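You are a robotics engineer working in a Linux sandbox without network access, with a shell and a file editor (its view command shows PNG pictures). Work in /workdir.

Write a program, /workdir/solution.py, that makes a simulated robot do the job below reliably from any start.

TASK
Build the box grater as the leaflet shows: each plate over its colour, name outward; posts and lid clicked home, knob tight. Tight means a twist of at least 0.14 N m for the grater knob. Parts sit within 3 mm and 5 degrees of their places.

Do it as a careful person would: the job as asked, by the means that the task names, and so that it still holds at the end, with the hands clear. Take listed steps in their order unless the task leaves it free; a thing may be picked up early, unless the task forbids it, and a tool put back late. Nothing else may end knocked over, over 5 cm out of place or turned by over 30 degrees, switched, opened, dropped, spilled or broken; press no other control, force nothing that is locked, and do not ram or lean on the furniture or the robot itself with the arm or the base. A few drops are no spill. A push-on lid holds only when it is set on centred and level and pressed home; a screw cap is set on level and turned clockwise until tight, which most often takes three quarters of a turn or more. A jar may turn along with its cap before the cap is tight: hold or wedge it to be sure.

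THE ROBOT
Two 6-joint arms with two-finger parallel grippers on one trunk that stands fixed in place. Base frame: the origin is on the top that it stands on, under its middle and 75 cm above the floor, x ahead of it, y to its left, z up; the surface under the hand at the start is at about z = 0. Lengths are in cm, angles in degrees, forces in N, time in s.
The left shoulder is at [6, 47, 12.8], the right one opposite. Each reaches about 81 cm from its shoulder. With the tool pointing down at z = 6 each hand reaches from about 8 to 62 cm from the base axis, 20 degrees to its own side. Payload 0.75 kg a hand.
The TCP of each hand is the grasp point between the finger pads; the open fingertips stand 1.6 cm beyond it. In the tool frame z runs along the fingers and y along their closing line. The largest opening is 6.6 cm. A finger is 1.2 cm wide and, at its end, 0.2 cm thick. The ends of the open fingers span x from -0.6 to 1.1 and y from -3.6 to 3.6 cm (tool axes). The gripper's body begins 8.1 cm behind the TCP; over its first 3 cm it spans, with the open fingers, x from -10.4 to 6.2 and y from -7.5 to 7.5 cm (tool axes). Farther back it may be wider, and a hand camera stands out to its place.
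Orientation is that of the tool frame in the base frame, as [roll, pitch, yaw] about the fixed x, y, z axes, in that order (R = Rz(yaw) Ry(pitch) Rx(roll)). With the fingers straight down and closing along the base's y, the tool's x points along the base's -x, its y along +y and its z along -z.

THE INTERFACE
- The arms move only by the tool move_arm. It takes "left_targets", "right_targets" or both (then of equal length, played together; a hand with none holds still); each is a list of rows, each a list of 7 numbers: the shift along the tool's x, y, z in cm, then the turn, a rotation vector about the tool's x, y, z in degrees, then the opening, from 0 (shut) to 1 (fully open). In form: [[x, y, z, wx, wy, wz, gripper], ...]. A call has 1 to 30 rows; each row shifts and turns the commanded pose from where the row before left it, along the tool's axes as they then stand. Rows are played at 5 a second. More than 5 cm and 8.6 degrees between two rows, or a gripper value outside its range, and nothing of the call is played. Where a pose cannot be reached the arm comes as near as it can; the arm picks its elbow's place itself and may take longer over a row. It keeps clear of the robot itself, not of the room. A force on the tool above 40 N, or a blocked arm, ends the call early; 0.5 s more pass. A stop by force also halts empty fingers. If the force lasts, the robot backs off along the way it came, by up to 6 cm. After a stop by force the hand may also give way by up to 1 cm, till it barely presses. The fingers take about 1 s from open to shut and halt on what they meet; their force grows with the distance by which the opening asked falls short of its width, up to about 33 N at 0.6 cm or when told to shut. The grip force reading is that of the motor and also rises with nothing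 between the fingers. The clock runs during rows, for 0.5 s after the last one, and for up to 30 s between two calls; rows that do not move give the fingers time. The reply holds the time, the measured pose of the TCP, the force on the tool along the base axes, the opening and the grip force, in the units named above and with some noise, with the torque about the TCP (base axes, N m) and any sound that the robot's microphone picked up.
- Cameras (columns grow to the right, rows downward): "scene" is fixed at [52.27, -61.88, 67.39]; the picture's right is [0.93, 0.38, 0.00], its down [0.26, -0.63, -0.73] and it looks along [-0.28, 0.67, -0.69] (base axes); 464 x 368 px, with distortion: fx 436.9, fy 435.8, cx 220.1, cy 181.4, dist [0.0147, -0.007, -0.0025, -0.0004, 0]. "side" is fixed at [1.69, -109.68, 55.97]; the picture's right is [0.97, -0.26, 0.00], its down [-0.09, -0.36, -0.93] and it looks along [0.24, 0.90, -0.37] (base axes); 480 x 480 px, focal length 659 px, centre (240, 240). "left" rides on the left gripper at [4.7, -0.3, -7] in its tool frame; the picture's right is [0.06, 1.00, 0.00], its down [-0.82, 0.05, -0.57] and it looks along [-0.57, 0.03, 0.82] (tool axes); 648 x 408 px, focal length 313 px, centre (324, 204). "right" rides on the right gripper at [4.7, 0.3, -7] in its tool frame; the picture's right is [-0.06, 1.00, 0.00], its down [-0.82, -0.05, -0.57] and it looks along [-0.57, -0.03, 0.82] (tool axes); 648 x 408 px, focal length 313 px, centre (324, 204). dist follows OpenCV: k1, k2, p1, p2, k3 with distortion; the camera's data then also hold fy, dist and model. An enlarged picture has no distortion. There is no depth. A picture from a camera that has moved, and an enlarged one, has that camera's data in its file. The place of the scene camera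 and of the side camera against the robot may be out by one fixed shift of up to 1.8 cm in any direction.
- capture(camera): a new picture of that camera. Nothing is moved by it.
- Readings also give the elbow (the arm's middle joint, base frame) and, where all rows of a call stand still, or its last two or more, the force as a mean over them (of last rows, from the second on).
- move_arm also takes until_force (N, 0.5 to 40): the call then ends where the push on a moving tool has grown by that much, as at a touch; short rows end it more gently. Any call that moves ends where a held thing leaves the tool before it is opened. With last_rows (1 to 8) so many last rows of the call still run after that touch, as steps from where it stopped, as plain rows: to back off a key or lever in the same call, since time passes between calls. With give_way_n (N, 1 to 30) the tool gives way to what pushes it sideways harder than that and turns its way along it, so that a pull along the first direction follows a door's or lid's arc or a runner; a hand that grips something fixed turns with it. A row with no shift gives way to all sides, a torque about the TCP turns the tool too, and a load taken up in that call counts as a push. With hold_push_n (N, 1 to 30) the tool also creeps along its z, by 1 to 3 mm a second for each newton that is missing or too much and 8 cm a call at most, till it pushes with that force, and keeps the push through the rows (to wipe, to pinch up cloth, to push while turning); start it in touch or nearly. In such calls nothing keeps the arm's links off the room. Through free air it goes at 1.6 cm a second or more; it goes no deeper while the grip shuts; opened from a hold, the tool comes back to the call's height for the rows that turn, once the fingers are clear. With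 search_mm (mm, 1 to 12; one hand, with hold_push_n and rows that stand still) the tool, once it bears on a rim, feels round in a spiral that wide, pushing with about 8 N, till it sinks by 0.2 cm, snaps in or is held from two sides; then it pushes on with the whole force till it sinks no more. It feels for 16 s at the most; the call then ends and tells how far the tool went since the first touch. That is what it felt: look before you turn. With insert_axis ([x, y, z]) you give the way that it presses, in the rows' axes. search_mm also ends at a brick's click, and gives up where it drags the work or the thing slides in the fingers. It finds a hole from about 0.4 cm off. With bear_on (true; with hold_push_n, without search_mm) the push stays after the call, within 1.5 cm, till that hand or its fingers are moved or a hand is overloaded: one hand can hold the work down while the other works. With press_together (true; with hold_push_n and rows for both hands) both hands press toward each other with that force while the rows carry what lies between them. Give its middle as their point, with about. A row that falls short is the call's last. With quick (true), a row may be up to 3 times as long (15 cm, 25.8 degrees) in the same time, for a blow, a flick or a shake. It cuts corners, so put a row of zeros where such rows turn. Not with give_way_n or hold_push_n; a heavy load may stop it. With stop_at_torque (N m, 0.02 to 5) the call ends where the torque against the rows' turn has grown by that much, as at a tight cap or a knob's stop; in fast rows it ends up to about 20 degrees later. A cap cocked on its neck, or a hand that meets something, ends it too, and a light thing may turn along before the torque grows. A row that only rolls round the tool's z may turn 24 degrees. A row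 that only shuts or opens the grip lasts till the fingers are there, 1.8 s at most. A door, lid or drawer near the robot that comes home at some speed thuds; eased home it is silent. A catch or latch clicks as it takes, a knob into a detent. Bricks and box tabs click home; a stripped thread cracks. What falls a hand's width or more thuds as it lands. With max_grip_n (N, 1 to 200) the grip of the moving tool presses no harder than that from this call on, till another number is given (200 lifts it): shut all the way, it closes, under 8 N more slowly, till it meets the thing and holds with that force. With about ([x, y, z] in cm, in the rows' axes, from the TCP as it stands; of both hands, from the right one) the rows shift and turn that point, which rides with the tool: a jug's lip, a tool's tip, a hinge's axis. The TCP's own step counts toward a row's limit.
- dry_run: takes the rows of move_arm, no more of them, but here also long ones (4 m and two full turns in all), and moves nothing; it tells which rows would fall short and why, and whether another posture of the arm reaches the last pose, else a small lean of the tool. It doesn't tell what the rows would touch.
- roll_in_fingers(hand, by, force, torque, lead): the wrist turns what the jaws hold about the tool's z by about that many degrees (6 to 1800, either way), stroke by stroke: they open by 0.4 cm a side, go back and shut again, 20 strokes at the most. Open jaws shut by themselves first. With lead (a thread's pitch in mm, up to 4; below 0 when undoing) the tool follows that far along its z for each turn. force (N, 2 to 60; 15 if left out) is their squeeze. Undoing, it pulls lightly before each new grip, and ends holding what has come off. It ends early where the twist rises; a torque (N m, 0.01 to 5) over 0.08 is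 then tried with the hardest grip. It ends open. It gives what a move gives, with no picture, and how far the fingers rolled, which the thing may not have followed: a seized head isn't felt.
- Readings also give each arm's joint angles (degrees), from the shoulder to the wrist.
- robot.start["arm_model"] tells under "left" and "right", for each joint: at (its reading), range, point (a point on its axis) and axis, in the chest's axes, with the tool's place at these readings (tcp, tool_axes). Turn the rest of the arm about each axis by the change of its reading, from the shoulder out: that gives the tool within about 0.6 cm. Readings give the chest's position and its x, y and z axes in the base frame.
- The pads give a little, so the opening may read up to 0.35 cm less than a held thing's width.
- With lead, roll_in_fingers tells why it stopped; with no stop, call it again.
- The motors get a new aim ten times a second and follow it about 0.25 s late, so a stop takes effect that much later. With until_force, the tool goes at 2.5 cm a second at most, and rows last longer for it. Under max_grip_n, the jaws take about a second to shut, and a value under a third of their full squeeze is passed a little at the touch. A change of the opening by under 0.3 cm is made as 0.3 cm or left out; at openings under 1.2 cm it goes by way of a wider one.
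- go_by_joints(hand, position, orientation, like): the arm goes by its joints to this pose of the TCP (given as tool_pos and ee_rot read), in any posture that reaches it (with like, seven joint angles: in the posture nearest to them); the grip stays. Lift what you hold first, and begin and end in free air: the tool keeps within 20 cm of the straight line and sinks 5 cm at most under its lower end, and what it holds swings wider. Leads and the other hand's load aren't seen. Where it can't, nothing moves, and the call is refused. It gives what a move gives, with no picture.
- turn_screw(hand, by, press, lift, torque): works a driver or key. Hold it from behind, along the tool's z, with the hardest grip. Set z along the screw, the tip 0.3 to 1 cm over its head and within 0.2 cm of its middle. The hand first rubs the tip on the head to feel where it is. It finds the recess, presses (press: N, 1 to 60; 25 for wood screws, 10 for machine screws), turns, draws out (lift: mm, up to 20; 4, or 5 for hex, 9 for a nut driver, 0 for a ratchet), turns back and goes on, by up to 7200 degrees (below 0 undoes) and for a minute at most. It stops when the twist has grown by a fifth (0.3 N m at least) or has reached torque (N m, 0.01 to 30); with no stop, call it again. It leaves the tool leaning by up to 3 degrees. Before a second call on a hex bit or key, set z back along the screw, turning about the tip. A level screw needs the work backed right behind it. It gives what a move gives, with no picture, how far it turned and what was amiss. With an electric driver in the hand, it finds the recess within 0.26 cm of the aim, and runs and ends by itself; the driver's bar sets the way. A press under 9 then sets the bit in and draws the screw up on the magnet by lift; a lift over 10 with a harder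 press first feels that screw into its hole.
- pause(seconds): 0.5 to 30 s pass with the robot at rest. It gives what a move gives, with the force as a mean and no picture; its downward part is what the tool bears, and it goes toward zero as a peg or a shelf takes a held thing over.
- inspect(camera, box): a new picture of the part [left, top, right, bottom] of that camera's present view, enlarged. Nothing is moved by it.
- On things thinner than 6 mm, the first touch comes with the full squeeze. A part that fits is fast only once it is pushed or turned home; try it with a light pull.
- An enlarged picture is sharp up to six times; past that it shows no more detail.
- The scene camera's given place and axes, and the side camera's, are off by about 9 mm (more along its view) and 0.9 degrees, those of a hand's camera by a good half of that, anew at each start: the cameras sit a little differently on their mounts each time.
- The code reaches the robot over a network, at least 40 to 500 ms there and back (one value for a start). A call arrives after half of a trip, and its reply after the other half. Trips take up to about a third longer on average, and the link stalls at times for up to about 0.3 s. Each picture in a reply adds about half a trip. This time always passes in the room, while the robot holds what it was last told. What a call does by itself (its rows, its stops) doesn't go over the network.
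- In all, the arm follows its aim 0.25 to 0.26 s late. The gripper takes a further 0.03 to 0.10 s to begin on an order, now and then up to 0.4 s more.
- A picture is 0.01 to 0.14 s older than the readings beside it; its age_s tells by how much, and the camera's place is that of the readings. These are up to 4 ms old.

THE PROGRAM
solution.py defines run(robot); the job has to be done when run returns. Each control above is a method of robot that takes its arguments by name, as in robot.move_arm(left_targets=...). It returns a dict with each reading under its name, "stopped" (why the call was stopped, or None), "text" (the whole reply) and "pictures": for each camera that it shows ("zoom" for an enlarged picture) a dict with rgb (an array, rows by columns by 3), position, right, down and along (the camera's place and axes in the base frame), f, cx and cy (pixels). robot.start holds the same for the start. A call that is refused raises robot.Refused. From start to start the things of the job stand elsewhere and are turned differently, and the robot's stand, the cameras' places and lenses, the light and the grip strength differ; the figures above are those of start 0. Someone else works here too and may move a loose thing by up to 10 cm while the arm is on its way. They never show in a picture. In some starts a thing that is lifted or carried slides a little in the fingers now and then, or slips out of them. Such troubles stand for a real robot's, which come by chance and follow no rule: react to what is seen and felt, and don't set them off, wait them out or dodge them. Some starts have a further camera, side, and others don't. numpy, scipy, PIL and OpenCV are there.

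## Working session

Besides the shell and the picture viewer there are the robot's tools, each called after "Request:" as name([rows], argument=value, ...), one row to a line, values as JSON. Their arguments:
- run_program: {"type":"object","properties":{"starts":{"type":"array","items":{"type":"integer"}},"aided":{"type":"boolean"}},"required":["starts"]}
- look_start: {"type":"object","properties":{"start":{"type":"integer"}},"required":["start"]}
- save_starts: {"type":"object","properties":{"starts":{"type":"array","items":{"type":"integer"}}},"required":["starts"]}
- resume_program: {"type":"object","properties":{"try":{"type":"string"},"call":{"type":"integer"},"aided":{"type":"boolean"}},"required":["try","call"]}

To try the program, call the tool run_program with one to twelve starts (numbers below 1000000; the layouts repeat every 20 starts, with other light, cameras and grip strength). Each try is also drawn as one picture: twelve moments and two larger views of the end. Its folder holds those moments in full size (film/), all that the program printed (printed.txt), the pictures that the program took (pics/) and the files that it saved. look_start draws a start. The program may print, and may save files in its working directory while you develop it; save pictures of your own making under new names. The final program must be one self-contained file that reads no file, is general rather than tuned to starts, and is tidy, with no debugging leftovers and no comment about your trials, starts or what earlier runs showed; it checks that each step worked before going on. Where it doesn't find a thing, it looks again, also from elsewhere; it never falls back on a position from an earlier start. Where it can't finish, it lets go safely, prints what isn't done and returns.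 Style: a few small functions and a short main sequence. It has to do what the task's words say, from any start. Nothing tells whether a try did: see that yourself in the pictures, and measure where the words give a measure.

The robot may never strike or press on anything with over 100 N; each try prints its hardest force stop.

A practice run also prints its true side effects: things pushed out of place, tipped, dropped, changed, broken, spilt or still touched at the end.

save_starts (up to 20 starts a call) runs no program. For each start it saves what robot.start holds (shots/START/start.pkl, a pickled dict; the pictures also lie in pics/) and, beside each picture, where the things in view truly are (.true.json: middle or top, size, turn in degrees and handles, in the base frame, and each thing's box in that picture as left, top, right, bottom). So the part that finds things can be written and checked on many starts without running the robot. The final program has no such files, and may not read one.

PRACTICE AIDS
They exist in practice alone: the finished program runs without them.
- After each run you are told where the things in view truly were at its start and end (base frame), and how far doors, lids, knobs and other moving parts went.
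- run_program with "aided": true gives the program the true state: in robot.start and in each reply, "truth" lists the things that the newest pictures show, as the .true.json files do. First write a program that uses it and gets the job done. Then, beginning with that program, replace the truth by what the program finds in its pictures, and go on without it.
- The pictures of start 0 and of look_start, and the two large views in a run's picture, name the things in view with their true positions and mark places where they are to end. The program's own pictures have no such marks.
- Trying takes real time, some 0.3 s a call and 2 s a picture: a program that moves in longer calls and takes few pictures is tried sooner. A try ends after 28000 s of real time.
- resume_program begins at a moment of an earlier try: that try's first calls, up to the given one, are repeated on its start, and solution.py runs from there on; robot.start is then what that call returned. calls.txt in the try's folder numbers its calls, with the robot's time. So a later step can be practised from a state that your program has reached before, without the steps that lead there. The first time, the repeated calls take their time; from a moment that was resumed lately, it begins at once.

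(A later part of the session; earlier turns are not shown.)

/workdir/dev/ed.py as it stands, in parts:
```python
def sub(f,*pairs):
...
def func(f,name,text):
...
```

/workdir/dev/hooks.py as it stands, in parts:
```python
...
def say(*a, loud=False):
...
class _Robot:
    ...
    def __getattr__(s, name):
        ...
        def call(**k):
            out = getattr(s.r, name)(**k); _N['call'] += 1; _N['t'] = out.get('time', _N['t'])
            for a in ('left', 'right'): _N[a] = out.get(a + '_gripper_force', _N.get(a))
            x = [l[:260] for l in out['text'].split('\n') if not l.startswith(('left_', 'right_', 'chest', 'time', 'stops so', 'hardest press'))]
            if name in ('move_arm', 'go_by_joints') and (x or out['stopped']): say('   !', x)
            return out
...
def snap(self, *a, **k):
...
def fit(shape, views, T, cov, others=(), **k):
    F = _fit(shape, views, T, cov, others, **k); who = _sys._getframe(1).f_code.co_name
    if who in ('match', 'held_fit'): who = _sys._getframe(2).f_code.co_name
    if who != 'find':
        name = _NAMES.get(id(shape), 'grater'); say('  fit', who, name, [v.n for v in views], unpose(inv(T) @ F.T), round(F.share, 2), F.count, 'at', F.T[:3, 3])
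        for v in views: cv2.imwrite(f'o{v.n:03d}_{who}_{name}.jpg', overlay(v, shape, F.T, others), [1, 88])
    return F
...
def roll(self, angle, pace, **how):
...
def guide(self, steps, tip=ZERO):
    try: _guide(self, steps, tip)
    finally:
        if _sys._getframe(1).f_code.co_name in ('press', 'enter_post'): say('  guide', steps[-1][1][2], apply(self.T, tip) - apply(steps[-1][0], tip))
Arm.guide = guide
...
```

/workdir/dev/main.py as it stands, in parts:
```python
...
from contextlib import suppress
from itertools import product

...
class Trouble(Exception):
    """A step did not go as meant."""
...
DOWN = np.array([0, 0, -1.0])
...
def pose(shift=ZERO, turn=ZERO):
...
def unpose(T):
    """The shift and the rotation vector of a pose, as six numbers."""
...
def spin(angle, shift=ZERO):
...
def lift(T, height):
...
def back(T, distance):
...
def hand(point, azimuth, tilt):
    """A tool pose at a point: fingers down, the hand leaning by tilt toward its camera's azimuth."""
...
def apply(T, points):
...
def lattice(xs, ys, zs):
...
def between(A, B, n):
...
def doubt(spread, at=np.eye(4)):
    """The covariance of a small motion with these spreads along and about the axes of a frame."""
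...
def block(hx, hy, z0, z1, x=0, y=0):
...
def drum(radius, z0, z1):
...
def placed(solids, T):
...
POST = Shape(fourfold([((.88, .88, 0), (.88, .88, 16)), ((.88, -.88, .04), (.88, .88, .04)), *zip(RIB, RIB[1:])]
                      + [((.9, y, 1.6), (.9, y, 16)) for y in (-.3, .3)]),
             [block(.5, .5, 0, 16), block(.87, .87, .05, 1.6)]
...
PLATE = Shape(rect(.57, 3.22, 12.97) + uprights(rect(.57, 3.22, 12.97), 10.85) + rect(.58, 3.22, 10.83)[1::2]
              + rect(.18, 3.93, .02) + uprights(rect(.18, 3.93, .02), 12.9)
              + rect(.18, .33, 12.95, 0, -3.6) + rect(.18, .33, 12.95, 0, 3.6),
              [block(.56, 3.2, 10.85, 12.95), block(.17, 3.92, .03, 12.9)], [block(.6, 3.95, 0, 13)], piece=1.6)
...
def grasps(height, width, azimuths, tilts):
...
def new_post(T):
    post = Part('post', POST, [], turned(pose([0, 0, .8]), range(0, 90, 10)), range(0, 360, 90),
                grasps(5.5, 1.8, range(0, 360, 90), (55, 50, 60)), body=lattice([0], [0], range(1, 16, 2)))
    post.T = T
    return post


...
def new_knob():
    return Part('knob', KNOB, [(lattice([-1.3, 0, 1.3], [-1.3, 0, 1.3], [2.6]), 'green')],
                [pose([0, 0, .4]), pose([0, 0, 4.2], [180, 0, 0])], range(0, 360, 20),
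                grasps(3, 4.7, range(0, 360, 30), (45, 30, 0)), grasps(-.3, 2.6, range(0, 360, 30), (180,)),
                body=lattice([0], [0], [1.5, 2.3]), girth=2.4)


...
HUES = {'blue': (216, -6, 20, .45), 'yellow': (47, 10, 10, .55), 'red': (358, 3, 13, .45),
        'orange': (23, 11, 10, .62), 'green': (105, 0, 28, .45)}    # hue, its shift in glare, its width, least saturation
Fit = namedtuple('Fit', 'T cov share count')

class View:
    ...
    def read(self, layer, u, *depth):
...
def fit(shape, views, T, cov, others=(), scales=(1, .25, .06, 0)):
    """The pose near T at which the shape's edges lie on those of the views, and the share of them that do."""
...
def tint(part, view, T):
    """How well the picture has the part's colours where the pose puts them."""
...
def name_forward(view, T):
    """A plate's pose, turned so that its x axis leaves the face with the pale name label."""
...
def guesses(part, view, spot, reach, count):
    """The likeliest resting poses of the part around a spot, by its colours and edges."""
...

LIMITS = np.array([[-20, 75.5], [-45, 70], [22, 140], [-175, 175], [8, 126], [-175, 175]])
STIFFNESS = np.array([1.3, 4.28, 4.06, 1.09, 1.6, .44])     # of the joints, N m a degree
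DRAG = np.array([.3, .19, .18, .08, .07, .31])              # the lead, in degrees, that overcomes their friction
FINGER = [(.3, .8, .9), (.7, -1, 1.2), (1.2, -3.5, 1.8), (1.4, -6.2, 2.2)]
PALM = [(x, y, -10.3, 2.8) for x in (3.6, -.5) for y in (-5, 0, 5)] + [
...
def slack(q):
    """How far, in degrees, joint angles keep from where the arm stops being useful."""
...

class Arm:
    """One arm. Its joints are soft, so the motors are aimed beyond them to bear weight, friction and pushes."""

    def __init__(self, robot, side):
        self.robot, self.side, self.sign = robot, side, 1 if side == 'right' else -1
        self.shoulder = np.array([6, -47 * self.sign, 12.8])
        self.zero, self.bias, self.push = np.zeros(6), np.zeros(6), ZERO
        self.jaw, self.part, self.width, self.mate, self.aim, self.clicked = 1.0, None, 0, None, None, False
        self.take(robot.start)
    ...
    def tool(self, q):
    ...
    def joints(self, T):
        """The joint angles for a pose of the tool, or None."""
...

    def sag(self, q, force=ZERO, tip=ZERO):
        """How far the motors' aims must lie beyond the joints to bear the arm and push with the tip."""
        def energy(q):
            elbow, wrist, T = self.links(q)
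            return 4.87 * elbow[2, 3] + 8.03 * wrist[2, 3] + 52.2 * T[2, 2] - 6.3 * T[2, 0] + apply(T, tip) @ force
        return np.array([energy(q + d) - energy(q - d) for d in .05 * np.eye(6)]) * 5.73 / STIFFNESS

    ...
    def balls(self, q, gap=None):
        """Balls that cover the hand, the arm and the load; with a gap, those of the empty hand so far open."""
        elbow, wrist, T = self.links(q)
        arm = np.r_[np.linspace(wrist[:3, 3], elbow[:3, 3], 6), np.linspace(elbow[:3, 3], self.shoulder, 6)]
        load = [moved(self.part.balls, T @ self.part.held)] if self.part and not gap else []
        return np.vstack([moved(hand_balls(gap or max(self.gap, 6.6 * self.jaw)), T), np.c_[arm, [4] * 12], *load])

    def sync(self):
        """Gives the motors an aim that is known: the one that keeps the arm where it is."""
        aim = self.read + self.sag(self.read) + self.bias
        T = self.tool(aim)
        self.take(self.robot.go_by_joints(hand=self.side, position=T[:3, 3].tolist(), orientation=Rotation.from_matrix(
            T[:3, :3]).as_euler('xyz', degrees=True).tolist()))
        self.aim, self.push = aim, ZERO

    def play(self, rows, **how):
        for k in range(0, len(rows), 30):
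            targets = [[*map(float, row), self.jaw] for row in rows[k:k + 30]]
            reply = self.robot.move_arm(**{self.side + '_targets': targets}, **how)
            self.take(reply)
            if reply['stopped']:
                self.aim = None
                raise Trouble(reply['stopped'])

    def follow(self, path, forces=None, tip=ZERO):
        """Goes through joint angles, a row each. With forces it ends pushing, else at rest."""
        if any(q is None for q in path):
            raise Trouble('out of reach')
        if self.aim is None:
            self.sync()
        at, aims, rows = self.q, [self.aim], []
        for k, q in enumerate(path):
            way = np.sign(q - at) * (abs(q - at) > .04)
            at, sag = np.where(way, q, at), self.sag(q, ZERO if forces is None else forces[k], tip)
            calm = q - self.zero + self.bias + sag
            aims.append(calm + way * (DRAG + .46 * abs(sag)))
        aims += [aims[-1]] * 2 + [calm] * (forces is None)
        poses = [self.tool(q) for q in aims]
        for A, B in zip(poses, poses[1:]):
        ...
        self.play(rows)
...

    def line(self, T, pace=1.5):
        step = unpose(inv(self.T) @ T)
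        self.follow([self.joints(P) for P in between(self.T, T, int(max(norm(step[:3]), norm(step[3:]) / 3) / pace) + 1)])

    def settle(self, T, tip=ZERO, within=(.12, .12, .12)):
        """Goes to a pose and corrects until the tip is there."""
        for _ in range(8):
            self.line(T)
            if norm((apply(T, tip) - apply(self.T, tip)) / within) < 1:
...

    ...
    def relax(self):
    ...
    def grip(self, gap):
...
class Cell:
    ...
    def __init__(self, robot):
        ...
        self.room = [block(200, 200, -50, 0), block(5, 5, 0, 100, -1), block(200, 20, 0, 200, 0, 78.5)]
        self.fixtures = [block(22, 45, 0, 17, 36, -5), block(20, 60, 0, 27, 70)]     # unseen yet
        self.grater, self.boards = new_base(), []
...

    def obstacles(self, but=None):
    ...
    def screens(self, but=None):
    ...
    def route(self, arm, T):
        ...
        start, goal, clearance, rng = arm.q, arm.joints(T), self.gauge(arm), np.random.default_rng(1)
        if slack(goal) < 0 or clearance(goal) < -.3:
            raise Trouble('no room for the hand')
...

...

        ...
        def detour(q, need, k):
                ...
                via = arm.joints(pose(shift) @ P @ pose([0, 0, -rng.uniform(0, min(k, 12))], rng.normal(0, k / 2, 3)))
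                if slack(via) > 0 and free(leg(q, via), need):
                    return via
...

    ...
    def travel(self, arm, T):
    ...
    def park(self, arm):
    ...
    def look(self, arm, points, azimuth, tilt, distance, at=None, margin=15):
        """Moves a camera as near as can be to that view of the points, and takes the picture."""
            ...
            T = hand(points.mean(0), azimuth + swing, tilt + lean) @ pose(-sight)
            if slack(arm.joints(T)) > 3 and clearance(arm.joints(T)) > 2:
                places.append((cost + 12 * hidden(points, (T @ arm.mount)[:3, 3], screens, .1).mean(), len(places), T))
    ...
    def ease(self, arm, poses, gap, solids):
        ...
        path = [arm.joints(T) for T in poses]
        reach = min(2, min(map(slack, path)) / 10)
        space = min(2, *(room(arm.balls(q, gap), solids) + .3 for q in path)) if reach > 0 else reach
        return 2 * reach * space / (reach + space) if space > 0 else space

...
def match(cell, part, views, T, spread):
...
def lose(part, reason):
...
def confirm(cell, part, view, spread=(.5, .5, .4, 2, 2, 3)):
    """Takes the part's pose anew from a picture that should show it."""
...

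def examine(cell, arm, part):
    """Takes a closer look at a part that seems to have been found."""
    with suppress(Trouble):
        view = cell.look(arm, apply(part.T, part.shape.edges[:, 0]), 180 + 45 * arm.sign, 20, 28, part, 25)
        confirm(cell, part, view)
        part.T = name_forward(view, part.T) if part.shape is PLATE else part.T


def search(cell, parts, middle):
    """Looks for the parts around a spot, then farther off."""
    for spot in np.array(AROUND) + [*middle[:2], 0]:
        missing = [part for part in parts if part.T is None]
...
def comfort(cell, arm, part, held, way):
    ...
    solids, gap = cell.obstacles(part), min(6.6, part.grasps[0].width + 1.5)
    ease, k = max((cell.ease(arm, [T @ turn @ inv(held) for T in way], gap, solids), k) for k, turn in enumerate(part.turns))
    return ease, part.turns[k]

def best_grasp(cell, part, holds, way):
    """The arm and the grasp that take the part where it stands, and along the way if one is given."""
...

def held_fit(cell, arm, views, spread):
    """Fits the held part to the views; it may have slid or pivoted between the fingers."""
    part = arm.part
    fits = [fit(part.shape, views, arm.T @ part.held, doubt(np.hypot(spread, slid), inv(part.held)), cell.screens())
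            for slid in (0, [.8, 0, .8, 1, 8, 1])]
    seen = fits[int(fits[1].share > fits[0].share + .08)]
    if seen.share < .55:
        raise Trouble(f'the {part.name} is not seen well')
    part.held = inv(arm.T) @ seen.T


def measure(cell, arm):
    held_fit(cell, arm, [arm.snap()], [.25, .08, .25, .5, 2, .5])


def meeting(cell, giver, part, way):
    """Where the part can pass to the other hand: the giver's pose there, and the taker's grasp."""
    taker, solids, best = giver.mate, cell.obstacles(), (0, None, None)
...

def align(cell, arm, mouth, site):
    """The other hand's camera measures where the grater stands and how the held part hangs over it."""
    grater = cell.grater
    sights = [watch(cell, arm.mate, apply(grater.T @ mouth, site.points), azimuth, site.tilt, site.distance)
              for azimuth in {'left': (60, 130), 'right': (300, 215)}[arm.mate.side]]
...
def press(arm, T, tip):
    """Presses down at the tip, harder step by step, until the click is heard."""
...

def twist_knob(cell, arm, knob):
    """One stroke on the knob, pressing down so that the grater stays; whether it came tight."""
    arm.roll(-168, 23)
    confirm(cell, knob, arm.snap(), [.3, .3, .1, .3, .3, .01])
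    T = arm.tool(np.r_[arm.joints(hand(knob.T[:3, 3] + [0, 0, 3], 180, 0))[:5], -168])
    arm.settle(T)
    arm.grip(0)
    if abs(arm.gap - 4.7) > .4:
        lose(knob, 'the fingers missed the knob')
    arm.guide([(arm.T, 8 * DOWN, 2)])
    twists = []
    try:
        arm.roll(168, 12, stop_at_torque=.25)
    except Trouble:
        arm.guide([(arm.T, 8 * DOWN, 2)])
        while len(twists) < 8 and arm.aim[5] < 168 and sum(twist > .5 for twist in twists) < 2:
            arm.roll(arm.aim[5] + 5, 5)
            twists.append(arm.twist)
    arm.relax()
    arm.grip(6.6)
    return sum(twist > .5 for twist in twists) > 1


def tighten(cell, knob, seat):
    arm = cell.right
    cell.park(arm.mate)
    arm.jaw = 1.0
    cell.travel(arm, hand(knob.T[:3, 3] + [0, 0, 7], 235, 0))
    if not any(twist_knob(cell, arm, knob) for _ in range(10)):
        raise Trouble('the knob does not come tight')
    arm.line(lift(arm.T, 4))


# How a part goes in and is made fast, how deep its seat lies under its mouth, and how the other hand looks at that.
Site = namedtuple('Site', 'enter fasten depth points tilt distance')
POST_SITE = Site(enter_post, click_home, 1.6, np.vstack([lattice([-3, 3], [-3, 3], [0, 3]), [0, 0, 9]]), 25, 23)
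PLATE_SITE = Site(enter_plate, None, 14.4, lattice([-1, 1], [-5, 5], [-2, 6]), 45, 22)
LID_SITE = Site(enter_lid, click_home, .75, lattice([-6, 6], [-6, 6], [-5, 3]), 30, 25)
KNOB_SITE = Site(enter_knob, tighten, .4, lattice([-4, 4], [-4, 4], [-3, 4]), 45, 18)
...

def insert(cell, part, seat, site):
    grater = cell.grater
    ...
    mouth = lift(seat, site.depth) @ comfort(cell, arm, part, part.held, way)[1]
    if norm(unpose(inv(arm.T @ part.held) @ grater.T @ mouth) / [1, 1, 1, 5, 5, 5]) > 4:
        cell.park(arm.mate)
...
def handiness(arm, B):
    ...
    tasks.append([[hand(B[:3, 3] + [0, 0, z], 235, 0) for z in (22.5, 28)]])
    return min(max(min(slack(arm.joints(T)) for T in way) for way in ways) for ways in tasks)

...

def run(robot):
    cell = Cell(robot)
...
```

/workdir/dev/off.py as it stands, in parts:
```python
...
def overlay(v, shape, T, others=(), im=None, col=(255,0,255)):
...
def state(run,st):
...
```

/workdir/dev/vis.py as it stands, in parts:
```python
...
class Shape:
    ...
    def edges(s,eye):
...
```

Request:
run_program(starts=[1])

```text
start 1: the program ran to its end; ended at 28 s after 62 calls; force stops 0; side effects: none; picture: runs/045_start1/film.png
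truly, at the start (base frame, cm): grater base middle [31.0, -12.0, 1.5], turned -90.0 degrees; coarse grating plate middle [38.5, -30.5, 7.3], turned -92.0 degrees; medium grating plate middle [26.5, -30.0, 7.3], turned -92.0 degrees; fine grating plate middle [44.5, -30.8, 7.3], turned -92.0 degrees; zest grating plate middle [32.5, -30.3, 7.3], turned -92.0 degrees; grooved post middle [43.0, 17.1, 8.8], turned -90.0 degrees; grooved post middle [43.0, 12.1, 8.8], turned -90.0 degrees; grooved post middle [43.0, 7.1, 8.8], turned -90.0 degrees; grooved post middle [43.0, 2.1, 8.8], turned -90.0 degrees; grater lid middle [31.3, 15.0, 3.0], turned -171.0 degrees; grater knob middle [43.7, 29.5, 1.9], turned -2.0 degrees; grater frame board middle [34.5, 9.6, 1.4], turned -90.0 degrees; grater plate board middle [35.6, -34.4, 1.4], turned -92.0 degrees; grater leaflet middle [61.6, -14.1, 13.3], turned -89.0 degrees; checked towel middle [64.1, 35.4, 1.9], its own corners [[60.2, 45.6, 0.1], [54.9, 36.1, 0.1], [71.9, 30.1, 1.0], [72.2, 33.5, 0.1]], 22% lying open
truly, at the end (base frame, cm): grater base middle [31.0, -12.0, 1.5], turned -90.0 degrees; coarse grating plate middle [38.5, -30.5, 7.3], turned -92.0 degrees; medium grating plate middle [26.5, -30.0, 7.3], turned -92.0 degrees; fine grating plate middle [44.5, -30.8, 7.3], turned -92.0 degrees; zest grating plate middle [32.5, -30.3, 7.3], turned -92.0 degrees; grooved post middle [43.0, 17.1, 8.8], turned -90.0 degrees; grooved post middle [43.0, 12.1, 8.8], turned -90.0 degrees; grooved post middle [43.0, 7.1, 8.8], turned -90.0 degrees; grooved post middle [43.0, 2.1, 8.8], turned -90.0 degrees; grater lid middle [31.3, 15.0, 3.0], turned -171.0 degrees; grater knob middle [43.7, 29.5, 1.9], turned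 -2.0 degrees; grater plate board middle [35.6, -34.4, 1.4], turned -92.0 degrees; grater frame board middle [34.5, 9.6, 1.4], turned -90.0 degrees; grater leaflet middle [61.6, -14.1, 13.3], turned -89.0 degrees; checked towel middle [64.1, 35.4, 1.9], its own corners [[60.2, 45.6, 0.1], [54.9, 36.1, 0.1], [71.9, 30.1, 1.0], [72.2, 33.5, 0.1]], 22% lying open
33, 108, 31] w(12, 31) t(11, 17) e robot's body
[51, 2, 149, 55, 103, 84] w(22, 16) t(19, 15) e robot's body
[-27, -36, 151, 20, 75, 39] w(14, 28) t(13, 9) e robot's body
[12, 16, 151, -50, 81, 98] w(21, 11) t(17, 5) e robot's body
[44, 15, 151, -43, 80, 109] w(21, 11) t(16, 4) e robot's body
[8, 25, 151, 58, 79, 51] w(20, 8) t(19, 3) e robot's body
[29, -6, 153, 37, 66, -72] w(19, 18) t(16, 3) e robot's body
[33, -10, 153, -40, 77, -62] w(19, 19) t(16, 7) e robot's body
[40, -24, 153, 32, 67, -138] w(16, 24) t(16, 7) e robot's body
[61, -3, 153, 28, 64, 148] w(19, 17) t(13, 2) e robot's body
[-15, -13, 155, 36, 33, -152] w(17, 20) t(22, 1) ok
[-29, -19, 155, -51, 75, -77] w(17, 22) t(19, 9) e robot's body
[39, -18, 155, -44, 82, 9] w(17, 21) t(16, 9) e robot's body
[66, -35, 155, 57, 99, 110] w(14, 26) t(17, 18) e robot's body
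[-12, -18, 157, -52, 83, -140] w(16, 20) t(18, 11) e robot's body
[-13, -17, 157, 49, 66, 27] w(16, 20) t(19, 6) e robot's body
[1, -26, 157, 44, 98, 4] w(15, 23) t(14, 14) e robot's body
[28, -31, 157, 37, 59, 166] w(14, 24) t(18, 7) e robot's body
[9, -40, 157, -3, 53, -26] w(12, 26) t(16, 6) e robot's body
[18, -29, 159, 36, 102, -80] w(14, 23) t(12, 13) e robot's body
[24, -14, 159, 52, 14, 79] w(16, 19) t(25, 1) ok
[27, -22, 159, 11, 44, -37] w(15, 21) t(15, 1) e robot's body
[29, -36, 159, 52, 78, 110] w(12, 24) t(18, 12) e robot's body
[1, -11, 161, 47, 103, -48] w(15, 17) t(14, 15) e robot's body
[10, -31, 161, -49, 68, -68] w(13, 22) t(18, 8) e robot's body
[4, -15, 161, 56, 66, -82] w(15, 18) t(19, 6) e robot's body
[56, -28, 161, -43, 77, 73] w(13, 22) t(15, 8) e robot's body
[61, -42, 161, 39, 52, 112] w(11, 25) t(18, 8) e robot's body
[2, -32, 163, 21, 30, 26] w(12, 22) t(19, 3) e robot's body
[50, -22, 163, 36, 33, -47] w(13, 20) t(18, 1) e robot's body
[13, -2, 165, 59, 105, -14] w(14, 14) t(17, 16) e robot's body
[37, -31, 165, 53, 47, -134] w(11, 21) t(19, 5) e robot's body
[59, -29, 165, 15, 18, 113] w(11, 20) t(20, 3) e robot's body
[62, -36, 167, -51, 17, 125] w(10, 21) t(22, 6) e robot's body
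[8, -22, 167, 59, 88, -5] w(11, 18) t(18, 12) e robot's body
[-12, 22, 169, 36, 58, 107] w(11, 9) t(11, 1) e robot's body
[30, 22, 169, -51, 60, 83] w(11, 9) t(14, 1) e robot's body
[31, -43, 169, 26, 12, 88] w(8, 21) t(22, 7) e robot's body
[34, -26, 169, -55, 12, 107] w(10, 18) t(20, 1) e robot's body
[49, -28, 169, 45, 16, -56] w(10, 19) t(20, 1) e robot's body
[52, -45, 171, 43, 13, 78] w(7, 21) t(21, 6) e robot's body
```

```bash
cd /workdir; python3 - <<'E'
import sys; sys.path.insert(0,'dev')
from ed import *
import re
# ---- parts
sub('b',"+ [((.9, y, 1.6), (.9, y, 16)) for y in (-.3, .3)]),","+ [((.9, y, 1.6), (.9, y, 16)) for y in (-.3, .3)] + [((.88, -.88, 1.58), (.88, .88, 1.58))]),",
"grasps(5.5, 1.8, range(0, 360, 90), (55, 50, 60)), body","grasps(5.5, 1.8, range(0, 360, 90), (55, 50, 60)) + grasps(8.5, 1.8, range(0, 360, 90), (40, 25)),\n                body",
"grasps(-.3, 2.6, range(0, 360, 30), (180,))","grasps(1.9, 4.7, range(0, 360, 30), (180, 160, 140))")
sub('c',"'green': (105, 0, 28, .45)","'green': (112, 0, 35, .15)",
"Fit = namedtuple('Fit', 'T cov share count')","Fit = namedtuple('Fit', 'T cov share count')")
# ---- arms
s=open('src/d_arms.py').read()
s=s.replace("LIMITS = np.array([[-20, 75.5], [-45, 70], [22, 140], [-175, 175], [8, 126], [-175, 175]])","LIMITS = np.array([[-20, 76], [-45, 69], [22, 148], [-174, 174], [8, 125], [-174, 174]])")
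open('src/d_arms.py','w').write(s)
func('d','slack','')
s=open('src/d_arms.py').read()
s=s.replace("slack(goal)","arm.slack(goal)").replace("slack(via)","arm.slack(via)").replace("if slack(arm.joints(T))","if arm.slack(arm.joints(T))").replace("map(slack, path)","map(arm.slack, path)")
open('src/d_arms.py','w').write(s)
sub('d',"    def sag(self, q,",'''    def slack(self, q):
        """How far, in degrees, the motors keep from where the arm stops being useful."""
        if q is None:
            return -99
        aim = q - self.zero + self.bias
        return (np.minimum(aim - LIMITS[:, 0], LIMITS[:, 1] - aim) * [2, 1, 1, 1, 1, 1]).min()

    def sag(self, q,''',
"        aim = self.read + self.sag(self.read) + self.bias\n","        aim = bounded(self.read + self.sag(self.read) + self.bias)\n",
"""            if reply['stopped']:
                self.aim = None
                raise Trouble(reply['stopped'])""","""            if reply['stopped'] or 'out of reach' in reply['text']:
                self.aim = None
                raise Trouble(reply['stopped'] or 'the arm fell short')""",
"        aims += [aims[-1]] * 2 + [calm] * (forces is None)\n","        aims = bounded(aims + [aims[-1]] * 2 + [calm] * (forces is None))\n",
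"class Arm:","""def bounded(aims):
    return np.clip(aims, -174.7, LIMITS[:, 1] + .7)


class Arm:""",
"np.linspace(elbow[:3, 3], self.shoulder, 6)]","np.linspace(elbow[:3, 3], self.shoulder, 6)[:3]]",
"np.c_[arm, [4] * 12]","np.c_[arm, [4] * 9]",
"        self.fixtures = [block(22","        self.room += [s for arm in self.arms for s in placed([drum(10, -13, -10), drum(6, -10, 2)], pose(arm.shoulder))]\n        self.fixtures = [block(22")
func('d','line','''
    def line(self, T, pace=1.5):
        """Goes straight toward a pose, as far as the arm reaches."""
        step, least = unpose(inv(self.T) @ T), min(-3, self.slack(self.q) - 1)
        path = map(self.joints, between(self.T, T, int(max(norm(step[:3]), norm(step[3:]) / 3) / pace) + 1))
        self.follow(list(takewhile(lambda q: self.slack(q) > least, path)) or [self.q])
''')
sub('d','''        for _ in range(8):
            self.line(T)''','''        if self.slack(self.joints(T)) < -3:
            raise Trouble('out of reach')
        for _ in range(8):
            self.line(T)''')
sub('a',"import product","import product, takewhile")
# ---- find
func('e','find','''
def find(cell, part, view, spot, reach=14, count=6, also=()):
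    """The part's pose where the picture shows it around a spot, else None."""
    fits = [match(cell, part, [view], T, [.5, .5, .5, 3, 3, 4]) for T in [*also, *guesses(part, view, spot, reach, count)]]
    score, k = max((f.share * min(1, f.count / 20) * tint(part, view, f.T), k) for k, f in enumerate(fits))
    return fits[k].T if score > .25 else None
''')
func('e','examine','''
def examine(cell, arm, part):
    """Takes a closer look at a part that seems to have been found."""
    with suppress(Trouble):
        view = cell.look(arm, apply(part.T, part.shape.edges[:, 0]), 180 + 45 * arm.sign, 20, 28, part, 25)
        T = find(cell, part, view, apply(part.T, part.middle), 2.5, 2, [part.T])
        if T is None:
            lose(part, f'that is not the {part.name}')
        part.T = name_forward(view, T) if part.shape is PLATE else T
        confirm(cell, part, view, [.2, .2, .2, 1, 1, 1])
''')
# ---- job
func('f','held_fit','''
def held_fit(cell, arm, views, spread):
    """Fits the held part to the views; it may have slid or pivoted between the fingers."""
    def trial(pivot, slid):
        T, cov = arm.T @ pose(turn=[0, pivot, 0]) @ part.held, doubt(np.hypot(spread, slid), inv(part.held))
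        seen = fit(part.shape, views, T, cov, cell.screens())
        return seen.count * (seen.share - .75) - 2 * np.any(slid) - abs(pivot) / 30, seen

    part = arm.part
    trials = [trial(0, 0)]
    if trials[0][1].share < .97:
        trials += [trial(pivot, [1, 0, 1, 1, 6, 1]) for pivot in (0, -15, 15, -30, 30)]
    seen = max(trials, key=lambda t: t[0])[1]
    if seen.share < .55:
        raise Trouble(f'the {part.name} is not seen well')
    part.held = inv(arm.T) @ seen.T
''')
sub('f',"POST_SITE = Site(enter_post, click_home, 1.6, np.vstack([lattice([-3, 3], [-3, 3], [0, 3]), [0, 0, 9]]), 25, 23)",
"POST_SITE = Site(enter_post, click_home, 1.6, np.vstack([lattice([-1, 1], [-1, 1], [-1, 3]), [0, 0, 18]]), 25, 23)",
"""    if norm(unpose(inv(arm.T @ part.held) @ grater.T @ mouth) / [1, 1, 1, 5, 5, 5]) > 4:""","""    if astray(arm, grater.T @ mouth) > 4:""",
"""    align(cell, arm, mouth, site)
""","""    align(cell, arm, mouth, site)
    if astray(arm, lift(grater.T @ mouth, 1)) > 1.3:
        raise Trouble(f'the {part.name} is not over its place')
""",
"def insert(cell,","""def astray(arm, T):
    \"\"\"How far the held part is from a pose; five degrees count as a centimetre.\"\"\"
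    return norm(unpose(inv(T) @ arm.T @ arm.part.held) / [1, 1, 1, 5, 5, 5])


def insert(cell,""",
"min(slack(arm.joints(T))","min(arm.slack(arm.joints(T))",
"""    ease, k = max((cell.ease(arm, [T @ turn @ inv(held) for T in way], gap, solids), k) for k, turn in enumerate(part.turns))
""","""    paths = [[T @ turn @ inv(held) for T in way] for turn in part.turns]
    ease, k = max((cell.ease(arm, [back(path[0], 2), *path], gap, solids), k) for k, path in enumerate(paths))
""")
sub('dev/hooks.py',"    if who in ('match', 'held_fit'): who = _sys._getframe(2).f_code.co_name\n","    f = _sys._getframe(1)\n    while f.f_code.co_name in ('match', 'held_fit', 'trial', '<listcomp>'): f = f.f_back\n    who = f.f_code.co_name\n",
"        for v in views: cv2.imwrite(","        for v in views if who not in ('measure', 'align') else (): cv2.imwrite(",
"def run(robot):","""_hf = held_fit
def held_fit(cell, arm, views, spread):
    before = arm.part.held
    try: _hf(cell, arm, views, spread)
    finally:
        say('  held', unpose(arm.part.held @ inv(before)))
        for v in views: cv2.imwrite(f'o{v.n:03d}_held.jpg', overlay(v, arm.part.shape, arm.T @ arm.part.held, cell.screens()), [1, 88])
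def run(robot):""")
s=open('dev/hooks.py').read().replace("while f.f_code.co_name in ('match', 'held_fit', 'trial', '<listcomp>')","while f.f_code.co_name in ('match', 'held_fit', 'trial', '<listcomp>')"); open('dev/hooks.py','w').write(s)
E
grep -n "slack" src/*.py | grep -v "\.slack"; python3 dev/build.py hooks tries=6; python3 --version
cat > dev/t12.py <<'E'
import sys; sys.path.insert(0,'dev')
from off import *
import main
for run,st in (('041_start2',13),):
    cell,res=state(run,st); part=[p for p in cell.parts if p.name=='knob'][0]
    cell.room += [s for arm in cell.arms for s in placed([drum(10, -13, -10), drum(6, -10, 2)], pose(arm.shoulder))]
    seat=pose([0,0,20.55]); way=[lift(cell.grater.T@seat,h) for h in (0,.2,3.4)]
    t=time.time(); print(best_grasp(cell,part,part.grasps,way)); arm,g=best_grasp(cell,part,part.spares+part.grasps,None); T=part.T@g.T; print(arm.side,T[:3,2],arm.joints(T),time.time()-t)
    part.held=inv(g.T); part.T=None; arm.part=part; arm.gap=4.7
    T,g2=meeting(cell,arm,part,way); print(unpose(T),T[:3,2],arm.joints(T),(T@part.held@g2.T)[:3,2],arm.mate.joints(T@part.held@g2.T),time.time()-t)
E
python3 dev/t12.py
```

```text
src/d_arms.py:66:    def slack(self, q):
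1359 lines
Python 3.13.15
(None, None)
left [-0.31  0.53 -0.79] [ 63.87   6.66 135.59   2.8   75.73   2.08] 0.023378610610961914
[  30.     -6.     30.    -37.33 -139.3    80.43] [-0.43 -0.75 -0.5 ] [49.34 30.73 50.76 56.69 77.9  17.37] [ 0.02  0.94 -0.34] [ 41.63  -6.03 109.25  74.87  45.68  70.86] 0.5106592178344727
```

```bash
cd /workdir; python3 dev/build.py hooks 041_start2:13 tries=4
```

```text
041_start2 ['[319 632s] STEP 13 install knob\n']
1360 lines
```

Request:
resume_program(try="041_start2", call=319)

```text
start 2: the program ran to its end; ended at 654 s after 10 calls; force stops 0; side effects: gr knob is still touched; picture: runs/046_start2/film.png
truly, at the start (base frame, cm): grater base middle [26.0, -7.0, 1.5], turned -90.0 degrees; coarse grating plate middle [32.6, -26.5, 7.3], turned -87.0 degrees; medium grating plate middle [20.6, -27.2, 7.3], turned -87.0 degrees; fine grating plate middle [38.5, -26.2, 7.3], turned -87.0 degrees; zest grating plate middle [26.6, -26.8, 7.3], turned -87.0 degrees; grooved post middle [38.0, 22.1, 8.8], turned -90.0 degrees; grooved post middle [38.0, 17.1, 8.8], turned -90.0 degrees; grooved post middle [38.0, 12.1, 8.8], turned -90.0 degrees; grooved post middle [38.0, 7.1, 8.8], turned -90.0 degrees; grater lid middle [24.5, 10.6, 3.0], turned -90.0 degrees; grater knob middle [11.6, 32.8, 1.9], turned -150.0 degrees; grater frame board middle [29.5, 14.6, 1.4], turned -90.0 degrees; grater plate board middle [30.1, -30.6, 1.4], turned -87.0 degrees; grater leaflet middle [56.5, -4.1, 13.3], turned -89.0 degrees; checked towel middle [59.1, 40.4, 1.9], its own corners [[55.2, 50.6, 0.1], [49.8, 41.1, 0.1], [66.9, 35.1, 1.0], [67.2, 38.5, 0.1]], 22% lying open
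truly, at the end (base frame, cm): grater base middle [27.0, -7.8, 1.5], turned -89.0 degrees; coarse grating plate middle [22.4, -7.9, 9.5], turned -89.0 degrees; medium grating plate middle [27.0, -12.4, 9.5], turned 1.0 degrees; fine grating plate middle [31.4, -7.8, 9.5], turned 91.0 degrees; zest grating plate middle [26.9, -3.3, 9.5], turned -179.0 degrees; grooved post middle [22.5, -12.4, 9.4], turned -89.0 degrees; grooved post middle [31.5, -12.3, 9.4], turned -89.0 degrees; grooved post middle [22.4, -3.4, 9.4], turned -89.0 degrees; grooved post middle [31.4, -3.3, 9.4], turned -89.0 degrees; grater lid middle [27.0, -7.8, 18.8], turned 1.0 degrees; grater knob middle [32.6, 30.8, 30.7], turned -115.0 degrees; grater plate board middle [30.1, -30.6, 1.4], turned -87.0 degrees; grater frame board middle [29.5, 14.6, 1.4], turned -90.0 degrees; checked towel middle [59.1, 40.4, 1.9], its own corners [[55.2, 50.6, 0.1], [49.8, 41.1, 0.1], [66.9, 35.1, 1.0], [67.2, 38.5, 0.1]], 22% lying open; grater leaflet middle [56.5, -4.1, 13.3], turned -89.0 degrees
[325 645s] TROUBLE install knob Trouble('no room for the hand')
[326 646s] TROUBLE install knob Trouble('no room for the hand')
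[327 648s] TROUBLE install knob Trouble('no room for the hand')
[328 650s] TROUBLE install knob Trouble('no room for the hand')
Stopped, as no room for the hand. Not done: knob
[329 654s] END real 35 cpu 1
```

```bash
cd /workdir; dev/lg 046 319 330; python3 - <<'E'
import sys; sys.path.insert(0,'dev')
from off import *
cell,res=state('041_start2',13)
for a in cell.arms: print(a.side,a.q,a.T[:3,3])
E
```

```text
[319 632s] STEP 13 install knob
[319 632s] take knob left z [-0.31 0.53 -0.79] x [-0.39 0.68 0.62]
[320 637s] ! ["left joints allow a turn about the tool's z of: [170.0, -170.0]"]
[321 637s] fit confirm knob [73] [ 0.21 0.2 0.47 3.75 -2.32 -0.02] 0.75 56 at [12.16 32.53 3.89]
[322 639s] ! ["left joints allow a turn about the tool's z of: [170.0, -180.0]"]
[323 641s] ! ["left joints allow a turn about the tool's z of: [170.0, -180.0]"]
[324 643s] ! ["left joints allow a turn about the tool's z of: [170.0, -180.0]"]
[324 643s] gap 4.6 grip 32.6
[325 645s] ! ["left joints allow a turn about the tool's z of: [170.0, -180.0]"]
[325 645s] TROUBLE install knob Trouble('no room for the hand')
[326 646s] ! ["left joints allow a turn about the tool's z of: [170.0, -180.0]"]
[326 646s] TROUBLE install knob Trouble('no room for the hand')
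[327 648s] ! ["left joints allow a turn about the tool's z of: [170.0, -170.0]"]
[327 648s] TROUBLE install knob Trouble('no room for the hand')
[328 650s] ! ["left joints allow a turn about the tool's z of: [170.0, -170.0]"]
[328 650s] TROUBLE install knob Trouble('no room for the hand')
[329 654s] ! ["left joints allow a turn about the tool's z of: [170.0, -170.0]"]
[329 654s] END real 35 cpu 1
left [ 60.41  13.24  83.22  28.83  44.65 -42.01] [27.37 -4.35 23.44]
right [ 31.93 -16.85  93.2   -1.84  88.67   6.76] [ 32.91 -30.98  31.02]
```

```bash
cd /workdir; python3 - <<'E'
import sys; sys.path.insert(0,'dev')
from ed import *
sub('d',"""if reach > 0 else reach
        return 2 * reach * space / (reach + space) if space > 0 else space""","""if reach > -.5 else reach
        return 2 * reach * space / (reach + space) if min(reach, space) > 0 else min(reach, space)""")
sub('dev/hooks.py',"'hardest press'))]","'hardest press', 'left joints', 'right joints'))]")
E
python3 dev/build.py hooks 041_start2:13 tries=4
```

```text
041_start2 ['[319 632s] STEP 13 install knob\n']
1360 lines
```

Request:
resume_program(try="041_start2", call=319)

```text
start 2: the program ran to its end; ended at 842 s after 101 calls; force stops 0; side effects: none; picture: runs/047_start2/film.png
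truly, at the start (base frame, cm): grater base middle [26.0, -7.0, 1.5], turned -90.0 degrees; coarse grating plate middle [32.6, -26.5, 7.3], turned -87.0 degrees; medium grating plate middle [20.6, -27.2, 7.3], turned -87.0 degrees; fine grating plate middle [38.5, -26.2, 7.3], turned -87.0 degrees; zest grating plate middle [26.6, -26.8, 7.3], turned -87.0 degrees; grooved post middle [38.0, 22.1, 8.8], turned -90.0 degrees; grooved post middle [38.0, 17.1, 8.8], turned -90.0 degrees; grooved post middle [38.0, 12.1, 8.8], turned -90.0 degrees; grooved post middle [38.0, 7.1, 8.8], turned -90.0 degrees; grater lid middle [24.5, 10.6, 3.0], turned -90.0 degrees; grater knob middle [11.6, 32.8, 1.9], turned -150.0 degrees; grater frame board middle [29.5, 14.6, 1.4], turned -90.0 degrees; grater plate board middle [30.1, -30.6, 1.4], turned -87.0 degrees; grater leaflet middle [56.5, -4.1, 13.3], turned -89.0 degrees; checked towel middle [59.1, 40.4, 1.9], its own corners [[55.2, 50.6, 0.1], [49.8, 41.1, 0.1], [66.9, 35.1, 1.0], [67.2, 38.5, 0.1]], 22% lying open
truly, at the end (base frame, cm): grater base middle [26.0, -5.7, 1.5], turned -113.0 degrees; coarse grating plate middle [21.8, -4.0, 9.5], turned -113.0 degrees; medium grating plate middle [24.2, -9.9, 9.5], turned -23.0 degrees; fine grating plate middle [30.1, -7.6, 9.5], turned 67.0 degrees; zest grating plate middle [27.8, -1.6, 9.5], turned 157.0 degrees; grooved post middle [20.1, -8.1, 9.4], turned -113.0 degrees; grooved post middle [28.3, -11.6, 9.4], turned -112.0 degrees; grooved post middle [23.6, 0.2, 9.4], turned -113.0 degrees; grooved post middle [31.9, -3.4, 9.4], turned -113.0 degrees; grater lid middle [26.0, -5.7, 18.8], turned -23.0 degrees; grater knob middle [26.0, -5.7, 21.7],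 turned -148.0 degrees; grater plate board middle [30.1, -30.6, 1.4], turned -87.0 degrees; grater frame board middle [29.7, 14.9, 1.4], turned -90.0 degrees; checked towel middle [59.1, 40.4, 1.9], its own corners [[55.2, 50.6, 0.1], [49.8, 41.1, 0.1], [66.9, 35.1, 1.0], [67.2, 38.5, 0.1]], 22% lying open; grater leaflet middle [56.5, -4.1, 13.3], turned -89.0 degrees
The grater is built.
[420 842s] END real 221 cpu 4
```

```bash
cd /workdir; dev/lg 047 319 430 150 | grep -v "roll -1"; dev/lg 041_start19 405 450 150
```

```text
[319 632s] STEP 13 install knob
[319 632s] take knob left z [-0.31 0.53 -0.79] x [-0.39 0.68 0.62]
[321 637s] fit confirm knob [73] [ 0.19 0.19 0.5 3.86 -2.13 0. ] 0.77 56 at [12.14 32.54 3.86]
[324 643s] gap 4.6 grip 33.0
[327 651s] fit measure knob [74] [-0.04 -0.05 -0.42 -4.13 2.17 -0.02] 0.9 49 at [29.12 -4.14 30.94]
[327 651s] fit measure knob [74] [-0.04 -0.06 -0.44 -4.57 2.26 -0.03] 0.9 49 at [29.11 -4.12 30.94]
[327 651s] fit measure knob [74] [ 0.26 0.46 -0.41 8.31 -5.24 0.02] 0.88 49 at [29.1 -4.12 30.94]
[327 651s] fit measure knob [74] [ -0.34 -0.57 -0.31 -17.45 9.71 -0.08] 0.88 49 at [29.11 -4.12 30.94]
[327 651s] fit measure knob [74] [ 0.55 0.96 -0.23 21.15 -12.73 0.05] 0.88 49 at [29.11 -4.12 30.94]
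[327 651s] fit measure knob [74] [ 0.02 0.01 -0.02 -5.4 3.15 -0.01] 0.6 52 at [30.23 -4.58 31.03]
[327 651s] held [ 0.21 -0.02 -0.39 0.16 -4.66 0.13]
[327 651s] take knob right z [-0.03 0.93 -0.36] x [-0.39 0.32 0.86]
[329 657s] fit confirm knob [75] [-0.13 -0.25 0.69 1.56 -1.08 0. ] 0.94 34 at [29.07 -4.8 30.59]
[332 662s] gap 4.64 grip 33.0
[337 676s] fit measure knob [76] [-0.17 -0.07 0.06 0.62 0.25 -0.01] 0.96 50 at [27.93 -8.24 24. ]
[337 676s] fit measure knob [76] [-0.17 -0.07 0.06 0.76 0.15 -0.03] 0.96 50 at [27.92 -8.25 24. ]
[337 676s] fit measure knob [76] [-0.85 0.33 0.18 8.28 13.08 -0.03] 0.96 50 at [27.92 -8.24 24. ]
[337 676s] fit measure knob [76] [ 0.51 -0.46 0.15 -6.76 -12.76 -0.04] 0.96 50 at [27.92 -8.25 24. ]
[337 676s] fit measure knob [76] [-0.87 0.55 -0.08 -1.21 -0.14 0.02] 0.62 39 at [28.02 -7.42 23.8 ]
[337 676s] fit measure knob [76] [ 0.92 -0.69 0.31 -10.25 -17.05 -0.03] 0.65 49 at [27.81 -8.53 24.02]
[337 676s] held [ 0.01 -0.17 -0.1 -0.28 0.53 0.29]
[340 683s] fit watch grater [77] [-0.13 0.04 -0.05 0.2 -0.42 0.03] 0.96 67 at [27.54 -7.92 -0.05]
[342 685s] fit watch grater [78] [-0.14 0.06 0.02 0.32 -0.06 0.07] 0.95 65 at [27.53 -7.91 0.02]
[342 685s] fit align knob [77, 78] [ 0.24 -0.26 0.1 0.38 0.78 -0. ] 0.88 105 at [27.7 -7.8 21.94]
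[342 685s] fit align knob [77, 78] [ 0.24 -0.26 0.1 0.38 0.8 -0. ] 0.88 105 at [27.7 -7.79 21.94]
[342 685s] fit align knob [77, 78] [-0.42 0.13 0.12 7.88 13.74 -0.1 ] 0.88 104 at [27.7 -7.79 21.94]
[342 685s] fit align knob [77, 78] [ 0.89 -0.63 0.28 -7.16 -12.14 0.1 ] 0.88 105 at [27.7 -7.79 21.94]
[342 685s] fit align knob [77, 78] [ 0.77 -1. 0.89 0.76 4.86 -0.02] 0.56 133 at [28.64 -6.26 23.58]
[342 685s] fit align knob [77, 78] [ 1.03 -0.68 0.18 -4.49 -5.66 0.04] 0.54 96 at [27.45 -8.45 21.81]
[342 685s] held [-0.33 -0.1 0.21 0.04 0.87 -0.05]
[347 696s] push [ 0.14 -0.11 0.46 -0.53 -0.5 0.12] 0.0 z 20.71
[348 697s] push [ 0.22 -0.13 0.57 -0.68 -0.77 -0.08] -4.0 z 20.72
[352 702s] fit confirm knob [79] [-0.54 0.32 -0.13 0.6 0.67 -0. ] 1.0 48 at [27.42 -8.27 20.58]
[355 708s] fit confirm knob [80] [ 0.46 -0.2 0.11 -0.07 0.09 -0. ] 0.93 42 at [27.53 -7.78 20.69]
[359 719s] roll 168 0.14 [27.36 -7.61 23.5 ]
[363 725s] fit confirm knob [81] [ 0.13 0.09 -0.2 -0.08 0.06 -0. ] 0.9 42 at [27.42 -7.67 20.49]
[370 740s] roll 168 0.1 [27.25 -7.39 23.32]
[374 747s] fit confirm knob [82] [ 0.19 0.09 -0.12 -0.08 0.07 0. ] 0.95 42 at [27.3 -7.5 20.37]
[378 758s] roll 168 0.1 [27.16 -7.4 23.23]
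[382 765s] fit confirm knob [83] [ 0.11 0.03 -0.1 -0.07 0.05 -0. ] 0.95 42 at [27.25 -7.4 20.26]
[386 776s] roll 168 0.13 [26.98 -7. 23.13]
[390 783s] fit confirm knob [84] [ 0.34 0.16 -0.09 -0.04 0.02 -0. ] 0.98 42 at [27.03 -7.1 20.17]
[395 795s] roll 168 0.08 [26.7 -6.53 23.15]
[399 802s] fit confirm knob [85] [ 0.7 0.06 -0.13 -0.09 0.02 0. ] 0.95 42 at [26.84 -6.42 20.04]
[403 814s] roll 168 0.12 [26.62 -6.27 22.97]
[407 820s] fit confirm knob [86] [ 0.21 0.07 -0.13 -0.01 0.01 -0. ] 0.9 42 at [26.73 -6.23 19.91]
[412 830s] ! ['stopped in row 17 (right hand): the torque grew by the amount asked; the commanded pose is now the measured one']
[412 830s] roll 12 -0.33 [26.48 -5.96 22.92]
[415 833s] roll 15 1.02 [26.44 -5.94 22.92]
[416 834s] roll 20 0.99 [26.26 -5.9 22.91]
[420 842s] END real 221 cpu 4
[405 832s] fit confirm knob [83] [ 0.02 -0.02 -0.14 -0.01 0.03 -0. ] 0.95 42 at [28.57 -4.91 20.16]
[409 843s] roll 168 0.08 [28.56 -4.88 23.09]
[412 850s] roll -167 -0.09 [28.62 -4.82 23.22]
[413 850s] fit confirm knob [84] [-0.02 -0.01 -0.09 0.02 -0.01 -0. ] 0.9 42 at [28.59 -4.89 20.07]
[418 862s] roll 168 0.07 [28.54 -4.97 22.97]
[421 869s] roll -167 -0.06 [28.65 -4.87 23.04]
[422 869s] fit confirm knob [85] [-0.01 -0.03 -0.11 0.01 0.01 0. ] 0.93 42 at [28.6 -4.86 19.96]
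[427 879s] ! ['stopped in row 15 (right hand): the torque grew by the amount asked; the commanded pose is now the m']
[427 879s] roll -12 -0.31 [28.23 -4.53 22.83]
[430 882s] roll -6 0.3 [27.49 -4.89 22.86]
[431 883s] roll -1 0.47 [27.23 -4.78 22.84]
[432 884s] roll 4 0.46 [26.98 -4.56 22.85]
[433 885s] roll 8 0.85 [26.98 -4.48 22.83]
[434 886s] roll 13 0.7 [27.2 -4.42 22.84]
[438 895s] END real 1328 cpu 40
```

```bash
cd /workdir; python3 - <<'E'
import sys; sys.path.insert(0,'dev')
from ed import *
func('f','click_home','''
def poke(cell, arms, points, tilts):
    """Brings shut fingers just over the handiest of the points; returns the arm and its pose at the touch."""
    solids = cell.obstacles()
    poses = [(arm, hand(point, azimuth, tilt) @ pose(-FINGERTIP))
             for tilt, arm, point, azimuth in product(tilts, arms, points, range(0, 360, 20))]
    arm, T = max(poses, key=lambda p: cell.ease(p[0], [lift(p[1], 1), lift(p[1], 3)], .1, solids))
    cell.park(arm.mate)
    arm.jaw = 0.0
    cell.travel(arm, lift(T, 3))
    arm.settle(lift(T, .8), within=.2)
    return arm, T


def click_home(cell, part, seat):
    """Where the part slid in the fingers before it clicked, presses on its top."""
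    if not any(arm.clicked for arm in cell.arms):
        arm, T = poke(cell, cell.arms, apply(cell.grater.T @ seat, [[0, 0, part.shape.edges[..., 2].max()]]), (0, 20))
        press(arm, T, FINGERTIP)
        arm.line(lift(T, 4))
        if not arm.clicked:
            raise Trouble(f'the {part.name} does not click')
''')
func('f','twist_knob','''
def twist_knob(cell, arm, knob):
    """One stroke on the knob; whether it came tight."""
    arm.roll(-168, 23)
    confirm(cell, knob, arm.snap(), [.3, .3, .1, .3, .3, .01])
    arm.settle(arm.tool(np.r_[arm.joints(hand(knob.T[:3, 3] + [0, 0, 3], 180, 0))[:5], -168]))
    arm.grip(0)
    if abs(arm.gap - 4.7) > .4:
        lose(knob, 'the fingers missed the knob')
    arm.guide([(arm.T, 6 * DOWN, 2)])
    twists = []
    try:
        arm.roll(168, 12, stop_at_torque=.25)
    except Trouble:
        arm.guide([(arm.T, 6 * DOWN, 2)])
        while len(twists) < 8 and arm.aim[5] < 168 and sum(twist > .5 for twist in twists) < 2:
            arm.roll(arm.aim[5] + 3, 3)
            twists.append(arm.twist)
    arm.relax()
    arm.grip(6.6)
    return sum(twist > .5 for twist in twists) > 1
''')
func('f','tighten','''
def tighten(cell, knob, seat):
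    """The left hand holds the base down by its ledge while the right one screws the knob on."""
    arm = cell.right
    holder, T = poke(cell, [cell.left], [apply(cell.grater.T @ spin(a), [6.1, 0, 3]) for a in range(0, 360, 90)], (55, 62))
    holder.guide([(T, 4 * DOWN, 3), (T, 18 * DOWN, 4)], FINGERTIP)
    arm.jaw = 1.0
    cell.travel(arm, hand(knob.T[:3, 3] + [0, 0, 7], 235, 0))
    tight = any(twist_knob(cell, arm, knob) for _ in range(10))
    arm.line(lift(arm.T, 4))
    holder.line(lift(back(T, 2), 2))
    confirm(cell, knob, arm.snap(), [.3, .3, .1, .3, .3, .01])
    if not tight or knob.T[2, 3] > seat[2, 3] - .4:
        raise Trouble('the knob does not come tight')
''')
sub('d',"FINGER = [","FINGERTIP = np.array([0, 0, 1.6])\nFINGER = [")
sub('dev/hooks.py',"in ('press', 'enter_post')","in ('press', 'enter_post', 'tighten')")
E
python3 dev/build.py hooks 041_start2:13 tries=3
```

```text
041_start2 ['[319 632s] STEP 13 install knob\n']
1371 lines
```

Request:
resume_program(try="041_start2", call=319)

```text
start 2: the program ran to its end; ended at 864 s after 110 calls; force stops 0; side effects: none; picture: runs/048_start2/film.png
truly, at the start (base frame, cm): grater base middle [26.0, -7.0, 1.5], turned -90.0 degrees; coarse grating plate middle [32.6, -26.5, 7.3], turned -87.0 degrees; medium grating plate middle [20.6, -27.2, 7.3], turned -87.0 degrees; fine grating plate middle [38.5, -26.2, 7.3], turned -87.0 degrees; zest grating plate middle [26.6, -26.8, 7.3], turned -87.0 degrees; grooved post middle [38.0, 22.1, 8.8], turned -90.0 degrees; grooved post middle [38.0, 17.1, 8.8], turned -90.0 degrees; grooved post middle [38.0, 12.1, 8.8], turned -90.0 degrees; grooved post middle [38.0, 7.1, 8.8], turned -90.0 degrees; grater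 lid middle [24.5, 10.6, 3.0], turned -90.0 degrees; grater knob middle [11.6, 32.8, 1.9], turned -150.0 degrees; grater frame board middle [29.5, 14.6, 1.4], turned -90.0 degrees; grater plate board middle [30.1, -30.6, 1.4], turned -87.0 degrees; grater leaflet middle [56.5, -4.1, 13.3], turned -89.0 degrees; checked towel middle [59.1, 40.4, 1.9], its own corners [[55.2, 50.6, 0.1], [49.8, 41.1, 0.1], [66.9, 35.1, 1.0], [67.2, 38.5, 0.1]], 22% lying open
truly, at the end (base frame, cm): grater base middle [26.9, -7.6, 1.5], turned -92.0 degrees; coarse grating plate middle [22.3, -7.5, 9.5], turned -92.0 degrees; medium grating plate middle [26.6, -12.1, 9.5], turned -2.0 degrees; zest grating plate middle [27.1, -3.1, 9.5], turned 178.0 degrees; grooved post middle [22.2, -11.9, 9.4], turned -92.0 degrees; grooved post middle [31.2, -12.3, 9.4], turned -92.0 degrees; grooved post middle [22.6, -2.9, 9.4], turned -92.0 degrees; grater lid middle [26.9, -7.6, 18.9], turned -3.0 degrees; grater knob middle [26.9, -7.6, 21.8], turned -92.0 degrees; grater plate board middle [30.1, -30.6, 1.4], turned -87.0 degrees; grater frame board middle [29.5, 14.6, 1.4], turned -90.0 degrees; checked towel middle [59.1, 40.4, 1.9], its own corners [[55.2, 50.6, 0.1], [49.8, 41.1, 0.1], [66.9, 35.1, 1.0], [67.2, 38.5, 0.1]], 22% lying open; grater leaflet middle [56.5, -4.1, 13.3], turned -89.0 degrees
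The grater is built.
[429 864s] END real 286 cpu 4
```

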